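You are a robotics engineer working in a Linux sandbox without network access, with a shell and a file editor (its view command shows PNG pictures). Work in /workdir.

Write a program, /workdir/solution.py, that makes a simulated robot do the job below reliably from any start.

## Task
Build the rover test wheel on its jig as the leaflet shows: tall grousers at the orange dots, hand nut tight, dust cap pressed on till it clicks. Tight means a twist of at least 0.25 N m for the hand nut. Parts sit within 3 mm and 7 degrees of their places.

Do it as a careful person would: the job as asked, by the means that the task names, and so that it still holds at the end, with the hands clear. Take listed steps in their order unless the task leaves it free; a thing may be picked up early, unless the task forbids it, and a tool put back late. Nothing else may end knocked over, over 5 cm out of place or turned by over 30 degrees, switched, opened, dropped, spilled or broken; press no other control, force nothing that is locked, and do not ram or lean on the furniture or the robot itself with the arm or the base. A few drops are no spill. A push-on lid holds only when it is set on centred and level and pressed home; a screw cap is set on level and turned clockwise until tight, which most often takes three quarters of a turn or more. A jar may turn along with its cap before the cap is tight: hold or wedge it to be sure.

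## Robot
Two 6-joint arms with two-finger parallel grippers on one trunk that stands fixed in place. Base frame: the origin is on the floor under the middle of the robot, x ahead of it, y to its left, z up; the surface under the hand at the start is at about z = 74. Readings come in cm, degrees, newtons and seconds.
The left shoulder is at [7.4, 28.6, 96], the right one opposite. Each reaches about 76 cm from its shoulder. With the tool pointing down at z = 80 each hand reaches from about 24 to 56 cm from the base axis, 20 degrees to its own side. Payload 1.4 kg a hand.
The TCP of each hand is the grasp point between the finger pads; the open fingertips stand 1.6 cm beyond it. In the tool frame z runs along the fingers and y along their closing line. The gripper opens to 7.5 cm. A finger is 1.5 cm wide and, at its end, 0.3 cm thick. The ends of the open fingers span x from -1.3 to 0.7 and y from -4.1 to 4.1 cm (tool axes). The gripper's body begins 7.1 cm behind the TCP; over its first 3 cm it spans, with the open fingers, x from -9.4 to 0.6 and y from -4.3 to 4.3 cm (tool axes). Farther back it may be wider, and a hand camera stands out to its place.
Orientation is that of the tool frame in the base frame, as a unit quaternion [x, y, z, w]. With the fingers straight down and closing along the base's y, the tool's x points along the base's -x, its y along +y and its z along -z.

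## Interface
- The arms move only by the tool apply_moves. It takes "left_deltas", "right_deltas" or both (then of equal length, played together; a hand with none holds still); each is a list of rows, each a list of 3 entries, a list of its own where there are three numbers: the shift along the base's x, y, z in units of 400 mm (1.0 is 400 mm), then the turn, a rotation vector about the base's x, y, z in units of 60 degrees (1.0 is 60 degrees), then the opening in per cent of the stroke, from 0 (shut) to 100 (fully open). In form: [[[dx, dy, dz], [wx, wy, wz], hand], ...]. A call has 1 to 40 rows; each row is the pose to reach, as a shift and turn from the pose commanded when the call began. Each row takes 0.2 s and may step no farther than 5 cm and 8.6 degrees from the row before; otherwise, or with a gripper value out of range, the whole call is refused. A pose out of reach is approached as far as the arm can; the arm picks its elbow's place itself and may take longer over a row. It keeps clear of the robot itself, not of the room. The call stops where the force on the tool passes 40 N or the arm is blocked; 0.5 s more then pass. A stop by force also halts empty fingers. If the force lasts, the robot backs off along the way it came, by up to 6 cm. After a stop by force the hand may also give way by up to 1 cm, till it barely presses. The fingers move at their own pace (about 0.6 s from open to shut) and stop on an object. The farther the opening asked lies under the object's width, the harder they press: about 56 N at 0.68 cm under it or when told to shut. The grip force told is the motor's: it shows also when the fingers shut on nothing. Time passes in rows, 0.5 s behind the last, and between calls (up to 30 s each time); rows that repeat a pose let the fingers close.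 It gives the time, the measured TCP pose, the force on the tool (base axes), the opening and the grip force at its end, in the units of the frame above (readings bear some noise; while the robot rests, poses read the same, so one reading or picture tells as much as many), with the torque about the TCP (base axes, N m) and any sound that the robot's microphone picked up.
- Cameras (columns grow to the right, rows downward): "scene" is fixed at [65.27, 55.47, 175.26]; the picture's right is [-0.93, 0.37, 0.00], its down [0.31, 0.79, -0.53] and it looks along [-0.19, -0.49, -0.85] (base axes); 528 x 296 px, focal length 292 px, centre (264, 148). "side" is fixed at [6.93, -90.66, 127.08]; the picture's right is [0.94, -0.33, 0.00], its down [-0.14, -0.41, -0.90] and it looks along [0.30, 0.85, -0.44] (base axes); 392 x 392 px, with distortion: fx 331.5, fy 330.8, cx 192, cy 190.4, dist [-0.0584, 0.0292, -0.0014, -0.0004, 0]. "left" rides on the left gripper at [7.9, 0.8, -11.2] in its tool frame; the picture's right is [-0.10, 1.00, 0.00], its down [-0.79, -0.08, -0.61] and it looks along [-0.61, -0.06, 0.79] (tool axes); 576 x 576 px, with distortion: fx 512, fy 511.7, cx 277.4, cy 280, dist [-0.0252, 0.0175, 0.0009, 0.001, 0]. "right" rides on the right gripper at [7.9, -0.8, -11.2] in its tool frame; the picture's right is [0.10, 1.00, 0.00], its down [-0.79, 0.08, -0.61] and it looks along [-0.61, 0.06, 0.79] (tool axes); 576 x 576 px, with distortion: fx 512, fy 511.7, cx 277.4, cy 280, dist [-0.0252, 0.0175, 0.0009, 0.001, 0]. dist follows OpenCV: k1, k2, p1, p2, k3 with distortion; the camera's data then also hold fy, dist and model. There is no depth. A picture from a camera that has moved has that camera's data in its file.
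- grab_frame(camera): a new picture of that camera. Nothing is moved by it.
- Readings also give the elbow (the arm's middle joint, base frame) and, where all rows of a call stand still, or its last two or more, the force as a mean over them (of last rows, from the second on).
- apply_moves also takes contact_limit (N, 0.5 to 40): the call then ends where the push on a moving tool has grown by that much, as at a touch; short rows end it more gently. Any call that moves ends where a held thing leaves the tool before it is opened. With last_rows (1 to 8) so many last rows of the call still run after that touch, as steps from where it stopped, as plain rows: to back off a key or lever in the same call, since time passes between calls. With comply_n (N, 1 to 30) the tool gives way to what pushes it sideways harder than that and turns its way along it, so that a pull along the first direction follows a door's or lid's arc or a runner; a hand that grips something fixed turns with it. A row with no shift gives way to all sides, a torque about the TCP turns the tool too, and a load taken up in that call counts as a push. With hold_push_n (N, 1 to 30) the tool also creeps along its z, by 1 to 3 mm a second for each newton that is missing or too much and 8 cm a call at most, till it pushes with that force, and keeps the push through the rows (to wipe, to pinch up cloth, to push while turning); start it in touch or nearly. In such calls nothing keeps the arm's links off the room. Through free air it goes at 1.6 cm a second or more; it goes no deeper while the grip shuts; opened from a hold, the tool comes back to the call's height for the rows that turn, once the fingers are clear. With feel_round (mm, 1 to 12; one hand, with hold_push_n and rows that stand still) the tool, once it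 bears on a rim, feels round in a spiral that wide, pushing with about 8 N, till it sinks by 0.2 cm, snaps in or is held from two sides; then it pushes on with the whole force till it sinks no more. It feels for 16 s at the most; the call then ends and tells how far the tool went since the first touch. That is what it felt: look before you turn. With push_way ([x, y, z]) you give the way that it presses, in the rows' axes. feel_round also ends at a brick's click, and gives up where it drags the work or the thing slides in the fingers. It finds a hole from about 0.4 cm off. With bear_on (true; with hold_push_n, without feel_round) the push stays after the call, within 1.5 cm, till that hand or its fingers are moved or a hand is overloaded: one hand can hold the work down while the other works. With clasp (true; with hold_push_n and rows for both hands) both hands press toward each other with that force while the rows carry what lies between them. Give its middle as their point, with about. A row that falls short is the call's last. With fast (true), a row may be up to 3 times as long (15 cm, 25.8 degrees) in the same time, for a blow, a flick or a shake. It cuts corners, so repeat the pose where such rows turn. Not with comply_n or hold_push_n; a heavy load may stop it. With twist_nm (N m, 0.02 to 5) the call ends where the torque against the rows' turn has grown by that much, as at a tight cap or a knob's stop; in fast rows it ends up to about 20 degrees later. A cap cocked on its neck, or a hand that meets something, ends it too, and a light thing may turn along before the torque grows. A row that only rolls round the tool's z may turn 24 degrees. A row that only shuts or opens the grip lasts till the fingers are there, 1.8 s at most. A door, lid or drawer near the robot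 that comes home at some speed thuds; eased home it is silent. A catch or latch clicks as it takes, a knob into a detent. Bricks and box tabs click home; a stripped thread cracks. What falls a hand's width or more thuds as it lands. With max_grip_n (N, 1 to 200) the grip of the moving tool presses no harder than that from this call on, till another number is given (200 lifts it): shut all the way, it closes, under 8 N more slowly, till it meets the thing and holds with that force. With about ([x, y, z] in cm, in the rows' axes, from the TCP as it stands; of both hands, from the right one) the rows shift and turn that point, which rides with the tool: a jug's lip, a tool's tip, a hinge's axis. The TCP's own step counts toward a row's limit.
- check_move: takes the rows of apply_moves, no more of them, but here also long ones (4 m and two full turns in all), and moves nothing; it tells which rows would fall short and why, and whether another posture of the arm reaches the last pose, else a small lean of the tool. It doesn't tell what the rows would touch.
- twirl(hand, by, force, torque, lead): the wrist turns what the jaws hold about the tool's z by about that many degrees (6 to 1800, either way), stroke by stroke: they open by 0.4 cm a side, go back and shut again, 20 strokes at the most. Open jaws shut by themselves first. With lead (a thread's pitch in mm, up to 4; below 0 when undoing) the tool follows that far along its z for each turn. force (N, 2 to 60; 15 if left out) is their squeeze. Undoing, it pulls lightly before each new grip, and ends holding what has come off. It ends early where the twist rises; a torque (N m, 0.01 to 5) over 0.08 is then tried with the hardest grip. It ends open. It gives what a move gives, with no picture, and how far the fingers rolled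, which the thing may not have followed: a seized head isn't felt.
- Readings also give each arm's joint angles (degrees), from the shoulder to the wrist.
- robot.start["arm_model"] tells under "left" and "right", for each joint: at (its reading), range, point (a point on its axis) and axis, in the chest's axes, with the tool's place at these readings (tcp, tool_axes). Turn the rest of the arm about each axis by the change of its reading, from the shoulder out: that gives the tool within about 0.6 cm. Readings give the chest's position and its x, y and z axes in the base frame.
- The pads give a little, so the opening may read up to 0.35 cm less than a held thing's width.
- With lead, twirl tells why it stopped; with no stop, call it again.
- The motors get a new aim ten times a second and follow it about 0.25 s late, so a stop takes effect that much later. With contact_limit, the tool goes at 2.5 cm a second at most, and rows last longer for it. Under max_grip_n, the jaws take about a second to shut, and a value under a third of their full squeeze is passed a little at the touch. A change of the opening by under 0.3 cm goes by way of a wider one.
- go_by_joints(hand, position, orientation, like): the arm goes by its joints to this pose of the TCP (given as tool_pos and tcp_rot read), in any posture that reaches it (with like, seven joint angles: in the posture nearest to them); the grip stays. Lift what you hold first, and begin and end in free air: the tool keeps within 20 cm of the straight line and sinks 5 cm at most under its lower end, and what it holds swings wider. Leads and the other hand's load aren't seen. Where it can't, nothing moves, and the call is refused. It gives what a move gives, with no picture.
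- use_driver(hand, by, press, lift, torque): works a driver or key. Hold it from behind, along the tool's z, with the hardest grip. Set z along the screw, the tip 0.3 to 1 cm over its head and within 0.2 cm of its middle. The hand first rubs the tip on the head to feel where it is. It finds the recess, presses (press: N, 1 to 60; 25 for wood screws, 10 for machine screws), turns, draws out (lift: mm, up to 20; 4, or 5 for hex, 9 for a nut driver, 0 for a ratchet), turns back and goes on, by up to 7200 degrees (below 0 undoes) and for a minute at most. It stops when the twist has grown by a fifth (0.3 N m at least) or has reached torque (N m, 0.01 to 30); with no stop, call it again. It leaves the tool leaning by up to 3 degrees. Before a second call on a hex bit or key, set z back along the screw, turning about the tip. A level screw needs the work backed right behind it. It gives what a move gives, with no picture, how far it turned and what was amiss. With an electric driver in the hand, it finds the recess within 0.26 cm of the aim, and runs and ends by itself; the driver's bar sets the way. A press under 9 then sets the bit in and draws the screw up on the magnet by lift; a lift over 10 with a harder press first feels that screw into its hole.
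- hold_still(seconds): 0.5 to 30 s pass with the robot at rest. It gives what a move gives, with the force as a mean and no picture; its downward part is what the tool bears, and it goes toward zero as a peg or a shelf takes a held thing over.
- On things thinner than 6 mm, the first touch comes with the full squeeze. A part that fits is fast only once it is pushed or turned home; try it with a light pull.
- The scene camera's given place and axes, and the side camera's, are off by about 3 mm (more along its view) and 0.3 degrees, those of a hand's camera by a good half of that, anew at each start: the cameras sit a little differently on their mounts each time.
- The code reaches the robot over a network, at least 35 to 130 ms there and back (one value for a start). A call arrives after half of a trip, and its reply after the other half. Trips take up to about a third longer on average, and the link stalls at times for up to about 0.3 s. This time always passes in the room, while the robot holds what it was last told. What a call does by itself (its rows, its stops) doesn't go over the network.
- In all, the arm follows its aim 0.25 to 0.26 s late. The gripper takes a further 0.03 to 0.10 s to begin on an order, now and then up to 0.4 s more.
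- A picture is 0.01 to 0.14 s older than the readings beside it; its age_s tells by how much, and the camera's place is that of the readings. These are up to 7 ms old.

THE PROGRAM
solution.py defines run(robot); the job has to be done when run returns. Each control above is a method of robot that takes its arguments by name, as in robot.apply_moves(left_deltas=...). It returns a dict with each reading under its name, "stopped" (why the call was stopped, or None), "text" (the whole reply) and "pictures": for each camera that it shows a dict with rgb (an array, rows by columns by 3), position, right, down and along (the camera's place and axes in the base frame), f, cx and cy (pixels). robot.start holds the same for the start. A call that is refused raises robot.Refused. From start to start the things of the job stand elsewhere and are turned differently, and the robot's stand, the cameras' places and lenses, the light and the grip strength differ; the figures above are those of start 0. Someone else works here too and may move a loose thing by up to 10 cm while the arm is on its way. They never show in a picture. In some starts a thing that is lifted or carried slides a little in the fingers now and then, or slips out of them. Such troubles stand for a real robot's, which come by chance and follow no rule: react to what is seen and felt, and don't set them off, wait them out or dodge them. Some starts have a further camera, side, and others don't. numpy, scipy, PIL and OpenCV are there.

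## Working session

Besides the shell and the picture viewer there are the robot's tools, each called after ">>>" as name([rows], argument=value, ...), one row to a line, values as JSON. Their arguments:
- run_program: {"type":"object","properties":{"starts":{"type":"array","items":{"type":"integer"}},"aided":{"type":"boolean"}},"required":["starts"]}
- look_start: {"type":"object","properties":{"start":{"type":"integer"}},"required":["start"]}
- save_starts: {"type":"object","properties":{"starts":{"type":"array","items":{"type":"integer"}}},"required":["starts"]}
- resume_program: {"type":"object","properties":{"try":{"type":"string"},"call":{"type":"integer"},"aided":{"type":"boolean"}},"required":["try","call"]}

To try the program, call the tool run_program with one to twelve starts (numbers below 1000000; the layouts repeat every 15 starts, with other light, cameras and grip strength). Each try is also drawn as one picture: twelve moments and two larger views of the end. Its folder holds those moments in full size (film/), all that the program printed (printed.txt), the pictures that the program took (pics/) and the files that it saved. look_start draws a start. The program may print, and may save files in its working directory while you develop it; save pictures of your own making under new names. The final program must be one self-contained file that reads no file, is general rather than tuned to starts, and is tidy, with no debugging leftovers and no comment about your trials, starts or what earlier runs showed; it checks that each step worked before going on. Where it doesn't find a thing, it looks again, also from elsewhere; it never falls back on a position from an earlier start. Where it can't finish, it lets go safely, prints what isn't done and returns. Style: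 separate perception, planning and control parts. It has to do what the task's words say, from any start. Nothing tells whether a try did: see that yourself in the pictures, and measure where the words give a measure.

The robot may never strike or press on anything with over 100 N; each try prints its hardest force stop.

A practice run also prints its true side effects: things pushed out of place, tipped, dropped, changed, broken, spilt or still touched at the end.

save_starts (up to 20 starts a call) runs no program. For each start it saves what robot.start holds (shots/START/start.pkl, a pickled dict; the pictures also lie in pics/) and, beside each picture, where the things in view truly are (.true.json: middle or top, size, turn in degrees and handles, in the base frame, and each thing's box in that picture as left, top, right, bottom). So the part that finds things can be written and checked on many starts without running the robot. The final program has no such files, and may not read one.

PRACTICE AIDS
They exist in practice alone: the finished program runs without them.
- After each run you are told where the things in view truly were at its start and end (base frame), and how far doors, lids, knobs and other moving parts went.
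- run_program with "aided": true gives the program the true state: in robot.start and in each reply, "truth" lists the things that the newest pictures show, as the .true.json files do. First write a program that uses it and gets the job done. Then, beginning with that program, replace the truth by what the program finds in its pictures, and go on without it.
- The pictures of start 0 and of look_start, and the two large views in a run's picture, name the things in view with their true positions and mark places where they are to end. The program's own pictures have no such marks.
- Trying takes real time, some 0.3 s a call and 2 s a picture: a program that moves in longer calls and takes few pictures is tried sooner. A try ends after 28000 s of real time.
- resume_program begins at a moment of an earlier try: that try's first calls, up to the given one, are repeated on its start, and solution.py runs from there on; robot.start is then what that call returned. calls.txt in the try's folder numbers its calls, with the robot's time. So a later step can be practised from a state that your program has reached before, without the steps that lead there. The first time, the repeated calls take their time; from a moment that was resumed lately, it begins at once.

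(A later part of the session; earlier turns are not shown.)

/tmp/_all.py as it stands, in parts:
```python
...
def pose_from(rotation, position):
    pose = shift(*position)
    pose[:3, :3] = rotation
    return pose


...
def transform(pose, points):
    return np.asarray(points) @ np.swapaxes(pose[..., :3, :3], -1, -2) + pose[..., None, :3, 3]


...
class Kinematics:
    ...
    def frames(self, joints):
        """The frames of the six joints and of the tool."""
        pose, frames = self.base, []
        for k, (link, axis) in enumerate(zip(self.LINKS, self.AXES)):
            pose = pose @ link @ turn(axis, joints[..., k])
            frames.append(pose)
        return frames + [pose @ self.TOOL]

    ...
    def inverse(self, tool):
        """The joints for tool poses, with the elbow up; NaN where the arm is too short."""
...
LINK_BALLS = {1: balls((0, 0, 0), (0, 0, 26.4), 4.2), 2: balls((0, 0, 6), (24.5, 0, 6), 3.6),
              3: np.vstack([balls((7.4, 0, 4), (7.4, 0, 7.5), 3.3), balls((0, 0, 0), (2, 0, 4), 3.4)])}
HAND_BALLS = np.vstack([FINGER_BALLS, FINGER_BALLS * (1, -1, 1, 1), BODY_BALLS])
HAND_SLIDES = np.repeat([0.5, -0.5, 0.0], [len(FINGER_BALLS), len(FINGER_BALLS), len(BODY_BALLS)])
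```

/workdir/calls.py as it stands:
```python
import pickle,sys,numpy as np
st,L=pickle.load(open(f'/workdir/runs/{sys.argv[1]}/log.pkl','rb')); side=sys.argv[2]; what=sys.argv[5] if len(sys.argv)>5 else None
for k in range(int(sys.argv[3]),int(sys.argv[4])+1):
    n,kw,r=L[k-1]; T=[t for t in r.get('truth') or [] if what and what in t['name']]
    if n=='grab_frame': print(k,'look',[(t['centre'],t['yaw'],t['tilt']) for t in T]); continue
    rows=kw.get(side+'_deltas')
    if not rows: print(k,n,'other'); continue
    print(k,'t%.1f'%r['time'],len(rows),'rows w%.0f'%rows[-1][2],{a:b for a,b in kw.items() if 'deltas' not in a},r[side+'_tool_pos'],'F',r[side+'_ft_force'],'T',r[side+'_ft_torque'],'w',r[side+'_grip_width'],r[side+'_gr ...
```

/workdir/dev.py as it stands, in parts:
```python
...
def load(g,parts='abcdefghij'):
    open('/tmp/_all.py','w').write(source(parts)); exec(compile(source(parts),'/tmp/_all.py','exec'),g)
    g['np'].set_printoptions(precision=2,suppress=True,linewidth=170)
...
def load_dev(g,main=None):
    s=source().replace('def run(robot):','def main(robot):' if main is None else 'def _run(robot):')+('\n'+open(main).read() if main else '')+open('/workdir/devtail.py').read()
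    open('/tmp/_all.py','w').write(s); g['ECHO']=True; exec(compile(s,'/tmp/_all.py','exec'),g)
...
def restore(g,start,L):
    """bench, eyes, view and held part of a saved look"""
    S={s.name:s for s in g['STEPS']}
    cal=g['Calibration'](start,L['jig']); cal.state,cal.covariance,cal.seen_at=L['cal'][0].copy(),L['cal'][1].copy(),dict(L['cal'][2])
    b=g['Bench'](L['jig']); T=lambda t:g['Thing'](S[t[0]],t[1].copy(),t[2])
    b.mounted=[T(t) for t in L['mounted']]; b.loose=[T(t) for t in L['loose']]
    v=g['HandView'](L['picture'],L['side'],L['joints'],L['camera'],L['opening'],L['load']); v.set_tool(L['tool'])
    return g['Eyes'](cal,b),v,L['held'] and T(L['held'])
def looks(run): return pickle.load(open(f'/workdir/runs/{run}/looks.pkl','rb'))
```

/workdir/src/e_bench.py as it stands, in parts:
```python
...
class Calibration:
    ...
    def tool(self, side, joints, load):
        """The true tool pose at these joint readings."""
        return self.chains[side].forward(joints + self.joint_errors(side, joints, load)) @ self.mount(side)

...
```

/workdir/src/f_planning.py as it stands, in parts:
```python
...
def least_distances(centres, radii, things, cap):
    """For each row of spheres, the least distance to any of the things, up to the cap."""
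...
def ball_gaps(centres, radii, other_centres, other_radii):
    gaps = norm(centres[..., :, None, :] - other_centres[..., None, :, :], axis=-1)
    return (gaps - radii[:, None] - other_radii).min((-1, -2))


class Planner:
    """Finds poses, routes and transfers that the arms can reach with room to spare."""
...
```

>>> resume_program(try="018_start27", call=419, aided=true)

```text
start 27: the program ran to its end; ended at 1048 s after 54 calls; force stops 0; side effects: wheel nut is still touched; picture: runs/019_start27/film.png
truly, at the start (base frame, cm): hub spacer middle [38.4, 22.1, 75.8], turned 83.0 degrees; wheel drum middle [53.7, 38.3, 78.0], turned -90.0 degrees; tall grouser middle [31.6, 11.0, 77.8], turned -49.0 degrees; short grouser middle [35.7, 0.5, 77.8], turned -160.0 degrees; tall grouser middle [32.4, 23.9, 77.8], turned -50.0 degrees; short grouser middle [30.8, -15.8, 77.8], turned 130.0 degrees; tall grouser middle [39.1, 27.7, 77.8], turned 13.0 degrees; short grouser middle [29.9, -20.6, 77.8], turned -172.0 degrees; tall grouser middle [37.2, 32.2, 77.8], turned 9.0 degrees; short grouser middle [27.1, -25.3, 76.8], turned -179.0 degrees; tall grouser middle [40.4, 36.9, 77.8], turned 93.0 degrees; short grouser middle [31.7, -28.4, 77.8], turned -169.0 degrees; wheel cover middle [53.0, -36.5, 75.8], turned -160.0 degrees; thick washer middle [58.0, -15.3, 76.3], turned -90.0 degrees; hand nut middle [44.3, -16.8, 75.9], turned -4.0 degrees; dust cap middle [48.9, 24.2, 75.8], turned 55.0 degrees
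truly, at the end (base frame, cm): hub spacer middle [50.5, 3.3, 79.8], turned 167.0 degrees; wheel drum middle [50.5, 3.2, 80.6], turned -164.0 degrees; tall grouser middle [53.2, -5.9, 80.7], turned -74.0 degrees; tall grouser middle [42.7, -2.1, 80.7], turned -146.0 degrees; short grouser middle [48.0, 11.9, 80.7], turned 106.0 degrees; tall grouser middle [43.1, 9.1, 80.7], turned 142.0 degrees; short grouser middle [47.5, -5.3, 80.7], turned -110.0 degrees; tall grouser middle [60.0, 2.9, 80.7], turned -2.0 degrees; short grouser middle [58.0, 8.3, 80.7], turned 34.0 degrees; tall grouser middle [53.7, 12.1, 80.7], turned 70.0 degrees; wheel cover middle [50.5, 3.2, 84.4], turned -92.0 degrees; thick washer middle [50.5, 3.3, 85.4], turned -72.0 degrees; hand nut middle [50.5, 3.2, 86.7], turned -87.0 degrees; dust cap middle [48.9, 24.2, 75.8], turned 55.0 degrees; wheel jig middle [50.5, 3.2, 81.9], turned -91.0 degrees; wheel kit board middle [46.0, 3.2, 75.2], turned -90.0 degrees
-5.9 [-77.0] twist 0.91 F [-0.6, -5.2, 1.4] T [0.09, -0.05, 0.89] 3.79 []
cw cmd -11.7 tool -7.1 [-78.0] twist 0.99 F [-1.8, -4.1, 3.2] T [-0.12, -0.19, 0.97] 3.79 []
hold cmd -11.7 tool -8.1 [-79.0] twist 0.64 F [-1.4, -2.8, 2.6] T [-0.21, -0.13, 0.63] 3.79 []
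cw cmd -13.7 tool -9.8 [-80.0] twist 0.98 F [-0.6, -4.9, 2.1] T [0.19, -0.07, 0.96] 3.79 []
cw cmd -15.7 tool -11.3 [-81.0] twist 1.18 F [3.7, -6.9, 1.3] T [0.2, 0.39, 1.15] 3.81 []
cw cmd -17.7 tool -13.1 [-83.0] twist 1.08 F [-1.1, -4.7, 2.3] T [-0.02, -0.09, 1.06] 3.81 []
cw cmd -19.7 tool -14.9 [-85.0] twist 1.12 F [-1.1, -3.5, 2.3] T [0.03, -0.05, 1.11] 3.81 []
cw cmd -21.7 tool -16.7 [-86.0] twist 1.19 F [-3.5, -3.1, 3.0] T [-0.04, -0.15, 1.17] 3.81 []
cw cmd -23.7 tool -18.8 [-88.0] twist 1.19 F [0.1, -5.3, 1.8] T [0.22, 0.03, 1.17] 3.81 []
cw cmd -25.7 tool -21.0 [-88.0] twist 1.03 F [-5.2, 0.2, 1.7] T [-0.01, -0.08, 1.02] 3.83 []
cw cmd -27.7 tool -23.5 [-89.0] twist 0.89 F [-4.1, -1.3, 1.3] T [0.07, 0.03, 0.88] 3.84 []
hold cmd -27.7 tool -24.3 [-89.0] twist 0.69 F [-1.3, -1.9, 0.9] T [-0.1, -0.05, 0.68] 3.84 []
cw cmd -29.7 tool -25.5 [-90.0] twist 1.06 F [-0.8, -2.8, 0.8] T [0.16, 0.03, 1.05] 3.86 []
cw cmd -31.7 tool -27.3 [-90.0] twist 1.07 F [-1.8, -3.1, 0.7] T [0.04, 0.0, 1.06] 3.88 []
open cmd -31.7 tool -26.7 [-90.0] twist 0.02 F [-0.9, 1.0, 0.3] T [0.04, 0.04, 0.02] 5.47 []
ccw cmd -25.3 tool -26.1 [-90.0] twist -0.08 F [6.3, -2.1, -6.2] T [0.04, 0.14, -0.09] 3.88 []
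ccw cmd -23.8 tool -24.8 [-90.0] twist -0.38 F [4.6, 0.7, -0.6] T [-0.16, 0.15, -0.38] 3.86 []
ccw cmd -22.3 tool -23.2 [-90.0] twist -0.17 F [2.8, 0.0, -0.8] T [0.07, -0.03, -0.17] 3.84 []
ccw cmd -20.8 tool -22.1 [-90.0] twist -0.22 F [2.6, -0.1, 0.2] T [0.16, 0.08, -0.22] 3.83 []
ccw cmd -19.3 tool -20.1 [-90.0] twist -0.20 F [3.0, 0.3, 0.2] T [-0.08, 0.06, -0.2] 3.81 []
ccw cmd -17.8 tool -18.8 [-90.0] twist -0.25 F [3.1, 0.6, -0.8] T [-0.01, 0.04, -0.25] 3.79 []
ccw cmd -16.3 tool -18.0 [-89.0] twist -0.52 F [7.0, -0.7, 0.4] T [-0.19, 0.26, -0.53] 3.79 []
ccw cmd -14.8 tool -16.9 [-89.0] twist -0.41 F [2.6, 1.4, -0.1] T [0.12, 0.21, -0.41] 3.79 []
ccw cmd -13.3 tool -15.7 [-89.0] twist -0.49 F [2.9, 3.1, 0.4] T [0.08, 0.19, -0.48] 3.79 []
ccw cmd -11.8 tool -14.0 [-88.0] twist -0.40 F [3.0, 1.4, -0.4] T [0.07, 0.17, -0.4] 3.79 []
ccw cmd -10.3 tool -12.9 [-88.0] twist -0.71 F [1.7, 3.1, 0.3] T [-0.14, 0.17, -0.7] 3.79 []
ccw cmd -8.8 tool -11.7 [-87.0] twist -0.69 F [3.1, 2.3, -1.6] T [0.09, 0.18, -0.69] 3.79 []
```

```bash
cd /workdir && head -28 runs/019_start27/printed.txt | cut -c1-130
```

```text
start cmd 35.9 tool 35.9 [-41.0] twist -0.11 F [-4.7, 8.3, -0.3] T [-0.05, 0.03, -0.05] 5.39 []
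cw cmd 34.3 tool 35.2 [-41.0] twist 0.14 F [-1.8, 2.0, 2.9] T [-0.07, 0.02, 0.16] 3.81 []
cw cmd 32.3 tool 33.5 [-42.0] twist 0.67 F [5.5, -9.7, 3.2] T [0.12, 0.29, 0.61] 3.79 []
cw cmd 30.3 tool 31.6 [-43.0] twist 0.32 F [0.6, -4.2, 3.1] T [-0.12, -0.09, 0.3] 3.77 []
cw cmd 28.3 tool 29.9 [-44.0] twist 0.33 F [-0.6, -4.5, 2.3] T [-0.16, -0.18, 0.31] 3.77 []
cw cmd 26.3 tool 28.0 [-46.0] twist 0.24 F [0.0, -4.5, 2.4] T [-0.09, -0.23, 0.22] 3.77 []
cw cmd 24.3 tool 25.9 [-48.0] twist 0.66 F [3.2, -7.7, 2.7] T [0.02, 0.13, 0.62] 3.77 []
cw cmd 22.3 tool 24.0 [-49.0] twist 0.37 F [-0.7, -3.3, 1.8] T [-0.1, -0.26, 0.36] 3.77 []
cw cmd 20.3 tool 22.7 [-50.0] twist 0.34 F [-0.9, -3.8, 3.3] T [-0.24, -0.18, 0.32] 3.77 []
hold cmd 20.3 tool 22.6 [-50.0] twist 0.25 F [0.0, -4.2, 3.5] T [-0.36, -0.16, 0.23] 3.77 []
cw cmd 18.3 tool 20.6 [-52.0] twist 0.39 F [-0.8, -2.4, 1.8] T [-0.18, -0.14, 0.38] 3.77 []
cw cmd 16.3 tool 18.6 [-54.0] twist 0.31 F [-4.4, 1.7, 1.8] T [-0.36, -0.2, 0.33] 3.79 []
cw cmd 14.3 tool 17.0 [-55.0] twist 0.38 F [0.0, -3.4, 2.4] T [-0.35, -0.02, 0.36] 3.79 []
cw cmd 12.3 tool 15.2 [-57.0] twist 0.46 F [-3.2, -0.3, 2.3] T [-0.31, -0.17, 0.46] 3.79 []
cw cmd 10.3 tool 13.0 [-59.0] twist 0.36 F [-4.2, 1.5, 1.8] T [-0.29, -0.11, 0.37] 3.79 []
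cw cmd 8.3 tool 11.5 [-61.0] twist 0.46 F [-1.1, -3.7, 2.5] T [-0.3, -0.15, 0.44] 3.79 []
cw cmd 6.3 tool 9.6 [-62.0] twist 0.56 F [-2.1, -3.1, 2.9] T [-0.29, -0.12, 0.55] 3.79 []
cw cmd 4.3 tool 7.6 [-64.0] twist 0.73 F [-0.7, -4.2, 2.2] T [-0.09, -0.03, 0.71] 3.77 []
hold cmd 4.3 tool 7.4 [-65.0] twist 0.39 F [-0.5, -4.1, 3.0] T [-0.29, -0.03, 0.37] 3.77 []
cw cmd 2.3 tool 5.7 [-66.0] twist 0.56 F [-0.5, -3.7, 2.0] T [-0.2, 0.01, 0.54] 3.77 []
cw cmd 0.3 tool 3.9 [-67.0] twist 0.64 F [0.2, -4.3, 1.7] T [-0.11, -0.04, 0.62] 3.79 []
cw cmd -1.7 tool 1.4 [-70.0] twist 0.67 F [-0.6, -4.1, 2.8] T [-0.04, -0.04, 0.65] 3.79 []
cw cmd -3.7 tool 0.3 [-71.0] twist 0.73 F [-1.7, -3.4, 2.0] T [-0.16, -0.04, 0.72] 3.79 []
cw cmd -5.7 tool -2.0 [-73.0] twist 0.81 F [-0.6, -4.7, 2.2] T [-0.02, -0.02, 0.79] 3.79 []
cw cmd -7.7 tool -3.6 [-75.0] twist 0.90 F [-1.7, -4.4, 3.2] T [-0.26, -0.17, 0.88] 3.79 []
cw cmd -9.7 tool -5.9 [-77.0] twist 0.91 F [-0.6, -5.2, 1.4] T [0.09, -0.05, 0.89] 3.79 []
cw cmd -11.7 tool -7.1 [-78.0] twist 0.99 F [-1.8, -4.1, 3.2] T [-0.12, -0.19, 0.97] 3.79 []
hold cmd -11.7 tool -8.1 [-79.0] twist 0.64 F [-1.4, -2.8, 2.6] T [-0.21, -0.13, 0.63] 3.79 []
```

```bash
cd /workdir && python calls.py 018_start24 right 311 331 "short gr" | cut -c1-260; python - <<'EOF'
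import dev,cv2,numpy as np
st,LL=dev.looks('018_start24')
ims=[cv2.resize(L['picture']['rgb'][:,:,::-1],(400,400)) for L in LL if L['k'] in (311,316,320,322,328,333)]
cv2.imwrite('t1.png',np.vstack([np.hstack(ims[:3]),np.hstack(ims[3:6])]))
EOF
```

```text
311 look [([58.0, 13.3, 80.8], 34.0, 0), ([47.4, -0.2, 80.7], -110.0, 1), ([48.0, 16.9, 80.7], 107.0, 0), ([35.7, -34.1, 75.5], -118.0, 90), ([41.5, 8.5, 80.8], 178.0, 0)]
312 t637.8 1 rows w48 {} [38.29, -37.45, 83.78] F [0.3, -0.7, -0.3] T [0.01, 0.01, 0.02] w 3.59 0.0 
313 t641.0 13 rows w48 {} [37.01, -35.35, 77.51] F [-5.4, 2.7, 3.8] T [-0.08, -0.11, 0.04] w 3.59 0.2 
314 t642.0 1 rows w0 {'max_grip_n': 200} [37.06, -35.39, 77.49] F [0.3, 0.0, 3.2] T [-0.13, -0.11, 0.05] w 1.95 52.7 
315 t643.2 3 rows w0 {} [37.12, -35.46, 81.6] F [0.6, 0.0, -2.1] T [-0.02, -0.05, 0.0] w 0.27 53.6 
316 look [([58.0, 13.3, 80.8], 34.0, 0), ([47.4, -0.2, 80.7], -110.0, 1), ([48.0, 16.9, 80.7], 107.0, 1), ([35.4, -34.8, 79.1], -117.0, 89), ([41.5, 8.5, 80.8], 178.0, 0)]
317 t644.2 1 rows w48 {} [37.12, -35.5, 81.77] F [2.6, -0.3, -0.5] T [0.02, -0.02, -0.01] w 3.59 0.0 
318 t645.6 3 rows w48 {} [37.43, -35.62, 85.87] F [9.9, -3.6, -1.9] T [-0.01, 0.09, -0.02] w 3.59 0.1 
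319 t649.6 16 rows w100 {} [21.78, -38.24, 97.83] F [3.2, -1.3, 2.8] T [-0.01, 0.01, -0.03] w 7.49 0.1 
320 look [([58.0, 13.3, 80.8], 34.0, 0), ([47.4, -0.2, 80.7], -110.0, 1), ([48.0, 16.9, 80.7], 107.0, 1), ([35.4, -35.0, 75.5], -117.0, 90), ([41.5, 8.5, 80.8], 178.0, 0)]
321 t653.6 14 rows w100 {} [30.51, -34.42, 84.91] F [-0.6, 0.2, 1.3] T [0.02, 0.02, -0.02] w 7.49 0.1 
322 look [([58.0, 13.3, 80.8], 34.0, 0), ([47.4, -0.2, 80.7], -110.0, 1), ([48.0, 16.9, 80.7], 107.0, 1), ([35.4, -35.0, 75.5], -117.0, 90), ([41.5, 8.5, 80.8], 178.0, 0)]
323 t655.0 1 rows w48 {} [30.42, -34.4, 84.89] F [0.4, 0.0, 0.3] T [0.0, 0.04, -0.01] w 3.59 0.0 
324 t661.8 28 rows w48 {} [33.33, -34.27, 77.17] F [0.2, 0.4, -2.1] T [-0.02, -0.11, -0.01] w 3.59 0.1 row 28 (right hand): the force on the tool passed
325 t662.6 1 rows w48 {} [33.33, -34.27, 77.17] F [-1.1, -0.5, -1.1] T [-0.03, -0.06, -0.01] w 3.59 0.0 
326 t663.8 3 rows w48 {} [33.37, -34.05, 81.32] F [0.2, -0.9, -4.0] T [-0.03, -0.1, 0.01] w 3.59 0.0 
327 t668.3 18 rows w100 {} [37.86, -38.48, 83.78] F [0.3, -0.1, 2.0] T [-0.01, 0.01, 0.03] w 7.49 0.0 
328 look [([58.0, 13.3, 80.8], 34.0, 0), ([47.4, -0.2, 80.7], -110.0, 1), ([48.0, 16.9, 80.7], 107.0, 1), ([35.4, -35.0, 75.5], -117.0, 90), ([41.5, 8.5, 80.8], 178.0, 0)]
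329 t670.0 1 rows w48 {} [37.83, -38.44, 83.65] F [-6.5, 4.3, 0.8] T [-0.05, -0.08, -0.01] w 3.59 0.1 
330 t673.3 13 rows w48 {} [36.75, -36.06, 77.47] F [2.9, -0.6, 3.7] T [-0.03, 0.05, 0.03] w 3.55 0.1 
331 t674.2 1 rows w0 {'max_grip_n': 200} [36.7, -36.01, 77.42] F [-1.0, -0.7, 3.3] T [-0.1, -0.03, 0.06] w 1.99 53.4 
```

View /workdir/t1.png

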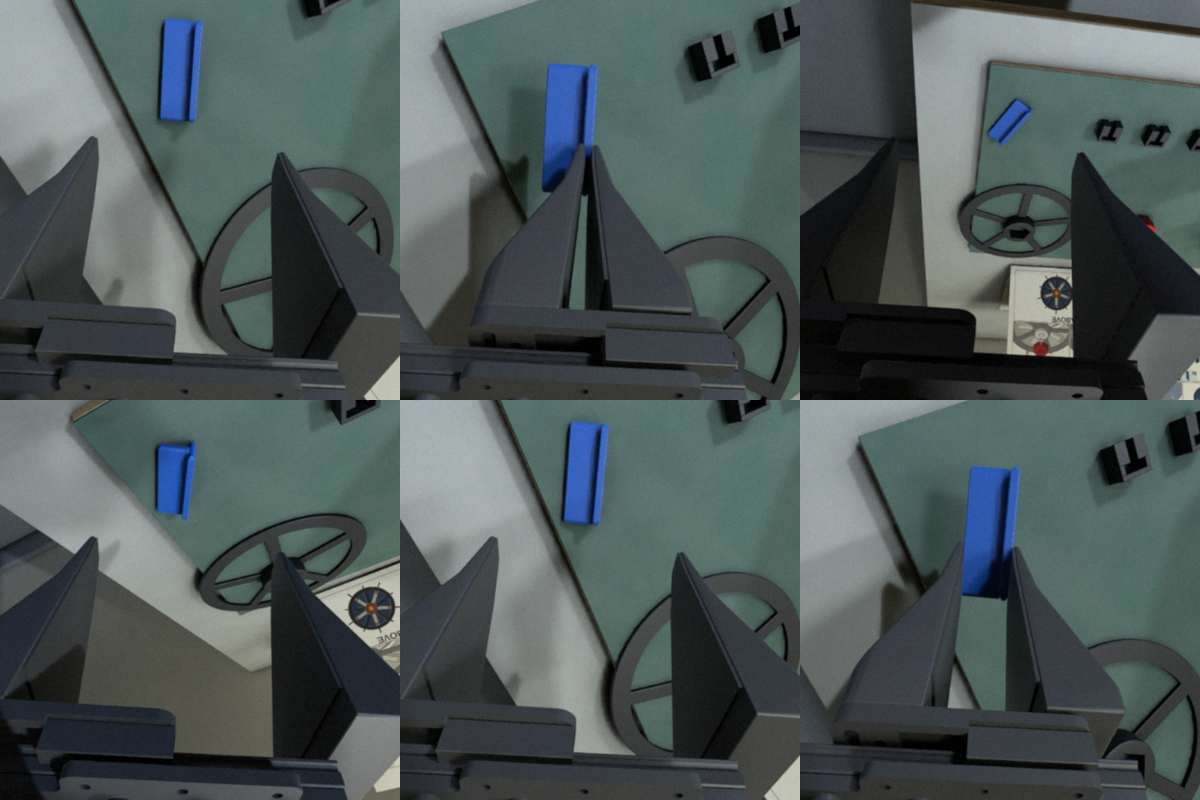

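```bash
cd /workdir && cat > c_tmp.py <<'EOF'
import dev,pickle,warnings; warnings.simplefilter('ignore')
dev.load_dev(globals()); note=lambda *a:None
st,log=pickle.load(open('runs/018_start24/log.pkl','rb'))
_,LL=dev.looks('018_start24'); L=[L for L in LL if L['k']==322][0]
e,v,h=dev.restore(globals(),st,L); ch=e.calibration.chains['right']
P=lambda r:pose_from(Rotation.from_quat(r['right_tcp_rot']).as_matrix(),r['right_tool_pos'])
p0=P(log[322][2]); rows=log[323][1]['right_deltas']
print(log[323][2]['text'][:900])
for k in (15,20,22,24,25,26,27):
    r=rows[k]; p=pose_from(Rotation.from_rotvec(np.array(r[1])*60,degrees=True).as_matrix()@p0[:3,:3],p0[:3,3]+np.array(r[0])*40)
    q=ch.inverse(p); t=e.calibration.tool('right',q,v.load)
    local=HAND_BALLS[:,:3]+(3.6*HAND_SLIDES)[:,None]*(0,1,0); H=transform(t,local)
    fr=ch.frames(q); links=np.vstack([transform(fr[k],s[:,:3]) for k,s in LINK_BALLS.items()])
    print(k,p[:3,3],q,'z',t[:3,2],'floor tips %.2f body %.2f'%((H[:,2]-HAND_BALLS[:,3])[HAND_SLIDES!=0].min()-75,(H[:,2]-HAND_BALLS[:,3])[HAND_SLIDES==0].min()-75),'platform',least_distances(H[None],HAND_BALLS[:,3],[e.bench.platform],9),least_distances(links[None,2:],Planner.LINK_RADII[2:],[e.bench.platform],9), 'self',ball_gaps(H,HAND_BALLS[:,3],links[:13],Planner.LINK_RADII[:13]).round(1))
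print(P(log[323][2])[:3,3],ch.inverse(P(log[323][2])))
EOF
python c_tmp.py
```

```text
time: 661.8
left_tool_pos: [33.44, 40.01, 104.03]
left_tcp_rot: [-0.171, 0.977, 0.023, 0.129]
left_ft_force: [0.1, -0.6, -0.1]
left_ft_torque: [0.01, -0.03, -0.01]
left_grip_width: 3.59
left_grip_force: 0.0
left_joint angles: [-20.1, 1.6, 0.0, 88.4, 75.0, 89.9, -0.1]
left_elbow: [8.61, 30.9, 122.39]
right_tool_pos: [33.33, -34.27, 77.17]
right_tcp_rot: [0.257, 0.908, 0.067, 0.325]
right_ft_force: [0.2, 0.4, -2.1]
right_ft_torque: [-0.02, -0.11, -0.01]
right_grip_width: 3.59
right_grip_force: 0.1
right_joint angles: [-16.2, 10.9, 0.0, 161.7, -30.8, 82.5, 18.0]
right_elbow: [12.7, -31.92, 121.9]
right joints allow a turn about the tool's z of: [100.0, -150.0]
chest position: [-0.0, -0.0, 96.0]
chest axes: [[1.0, 0.0, 0.0], [0.0, 1.0, 0.0], [0.0, 0.0, 1.0]]
stops so far: 1, the hardest at 40 N
stopped in row 28 (right hand): the force on the tool passed its limit at 40 N (the readings are f
15 [ 34.1  -35.02  82.54] [-17.03  -5.31  67.84 -12.91   7.35  17.27] z [ 0.64 -0.1  -0.76] floor tips 5.54 body 9.40 platform [2.72] [9.] self -1.7
20 [ 33.27 -34.44  80.87] [-16.69  -1.9   69.25 -15.4    7.73  17.85] z [ 0.62 -0.08 -0.78] floor tips 3.84 body 8.31 platform [2.07] [9.] self -1.7
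22 [ 33.27 -34.37  80.77] [-16.62  -1.6   69.32 -15.73   7.79  17.92] z [ 0.62 -0.08 -0.78] floor tips 3.74 body 8.22 platform [2.07] [9.] self -1.7
24 [ 33.21 -34.35  78.66] [-16.62   5.31  71.06 -24.37   7.8   17.92] z [ 0.62 -0.08 -0.78] floor tips 1.61 body 6.09 platform [2.04] [9.] self -1.6
25 [ 33.18 -34.35  77.61] [-16.62   9.12  71.69 -28.79   7.8   17.92] z [ 0.62 -0.08 -0.78] floor tips 0.54 body 5.02 platform [2.03] [9.] self -1.6
26 [ 33.16 -34.34  76.88] [-16.62  11.89  72.02 -31.89   7.8   17.92] z [ 0.62 -0.08 -0.78] floor tips -0.21 body 4.27 platform [2.03] [8.31] self -1.6
27 [ 33.16 -34.34  76.56] [-16.62  13.11  72.14 -33.22   7.8   17.92] z [ 0.62 -0.08 -0.78] floor tips -0.53 body 3.95 platform [2.02] [7.99] self -1.6
[ 33.33 -34.27  77.17] [-16.22  10.97  71.71 -30.81   7.5   18.01]
```

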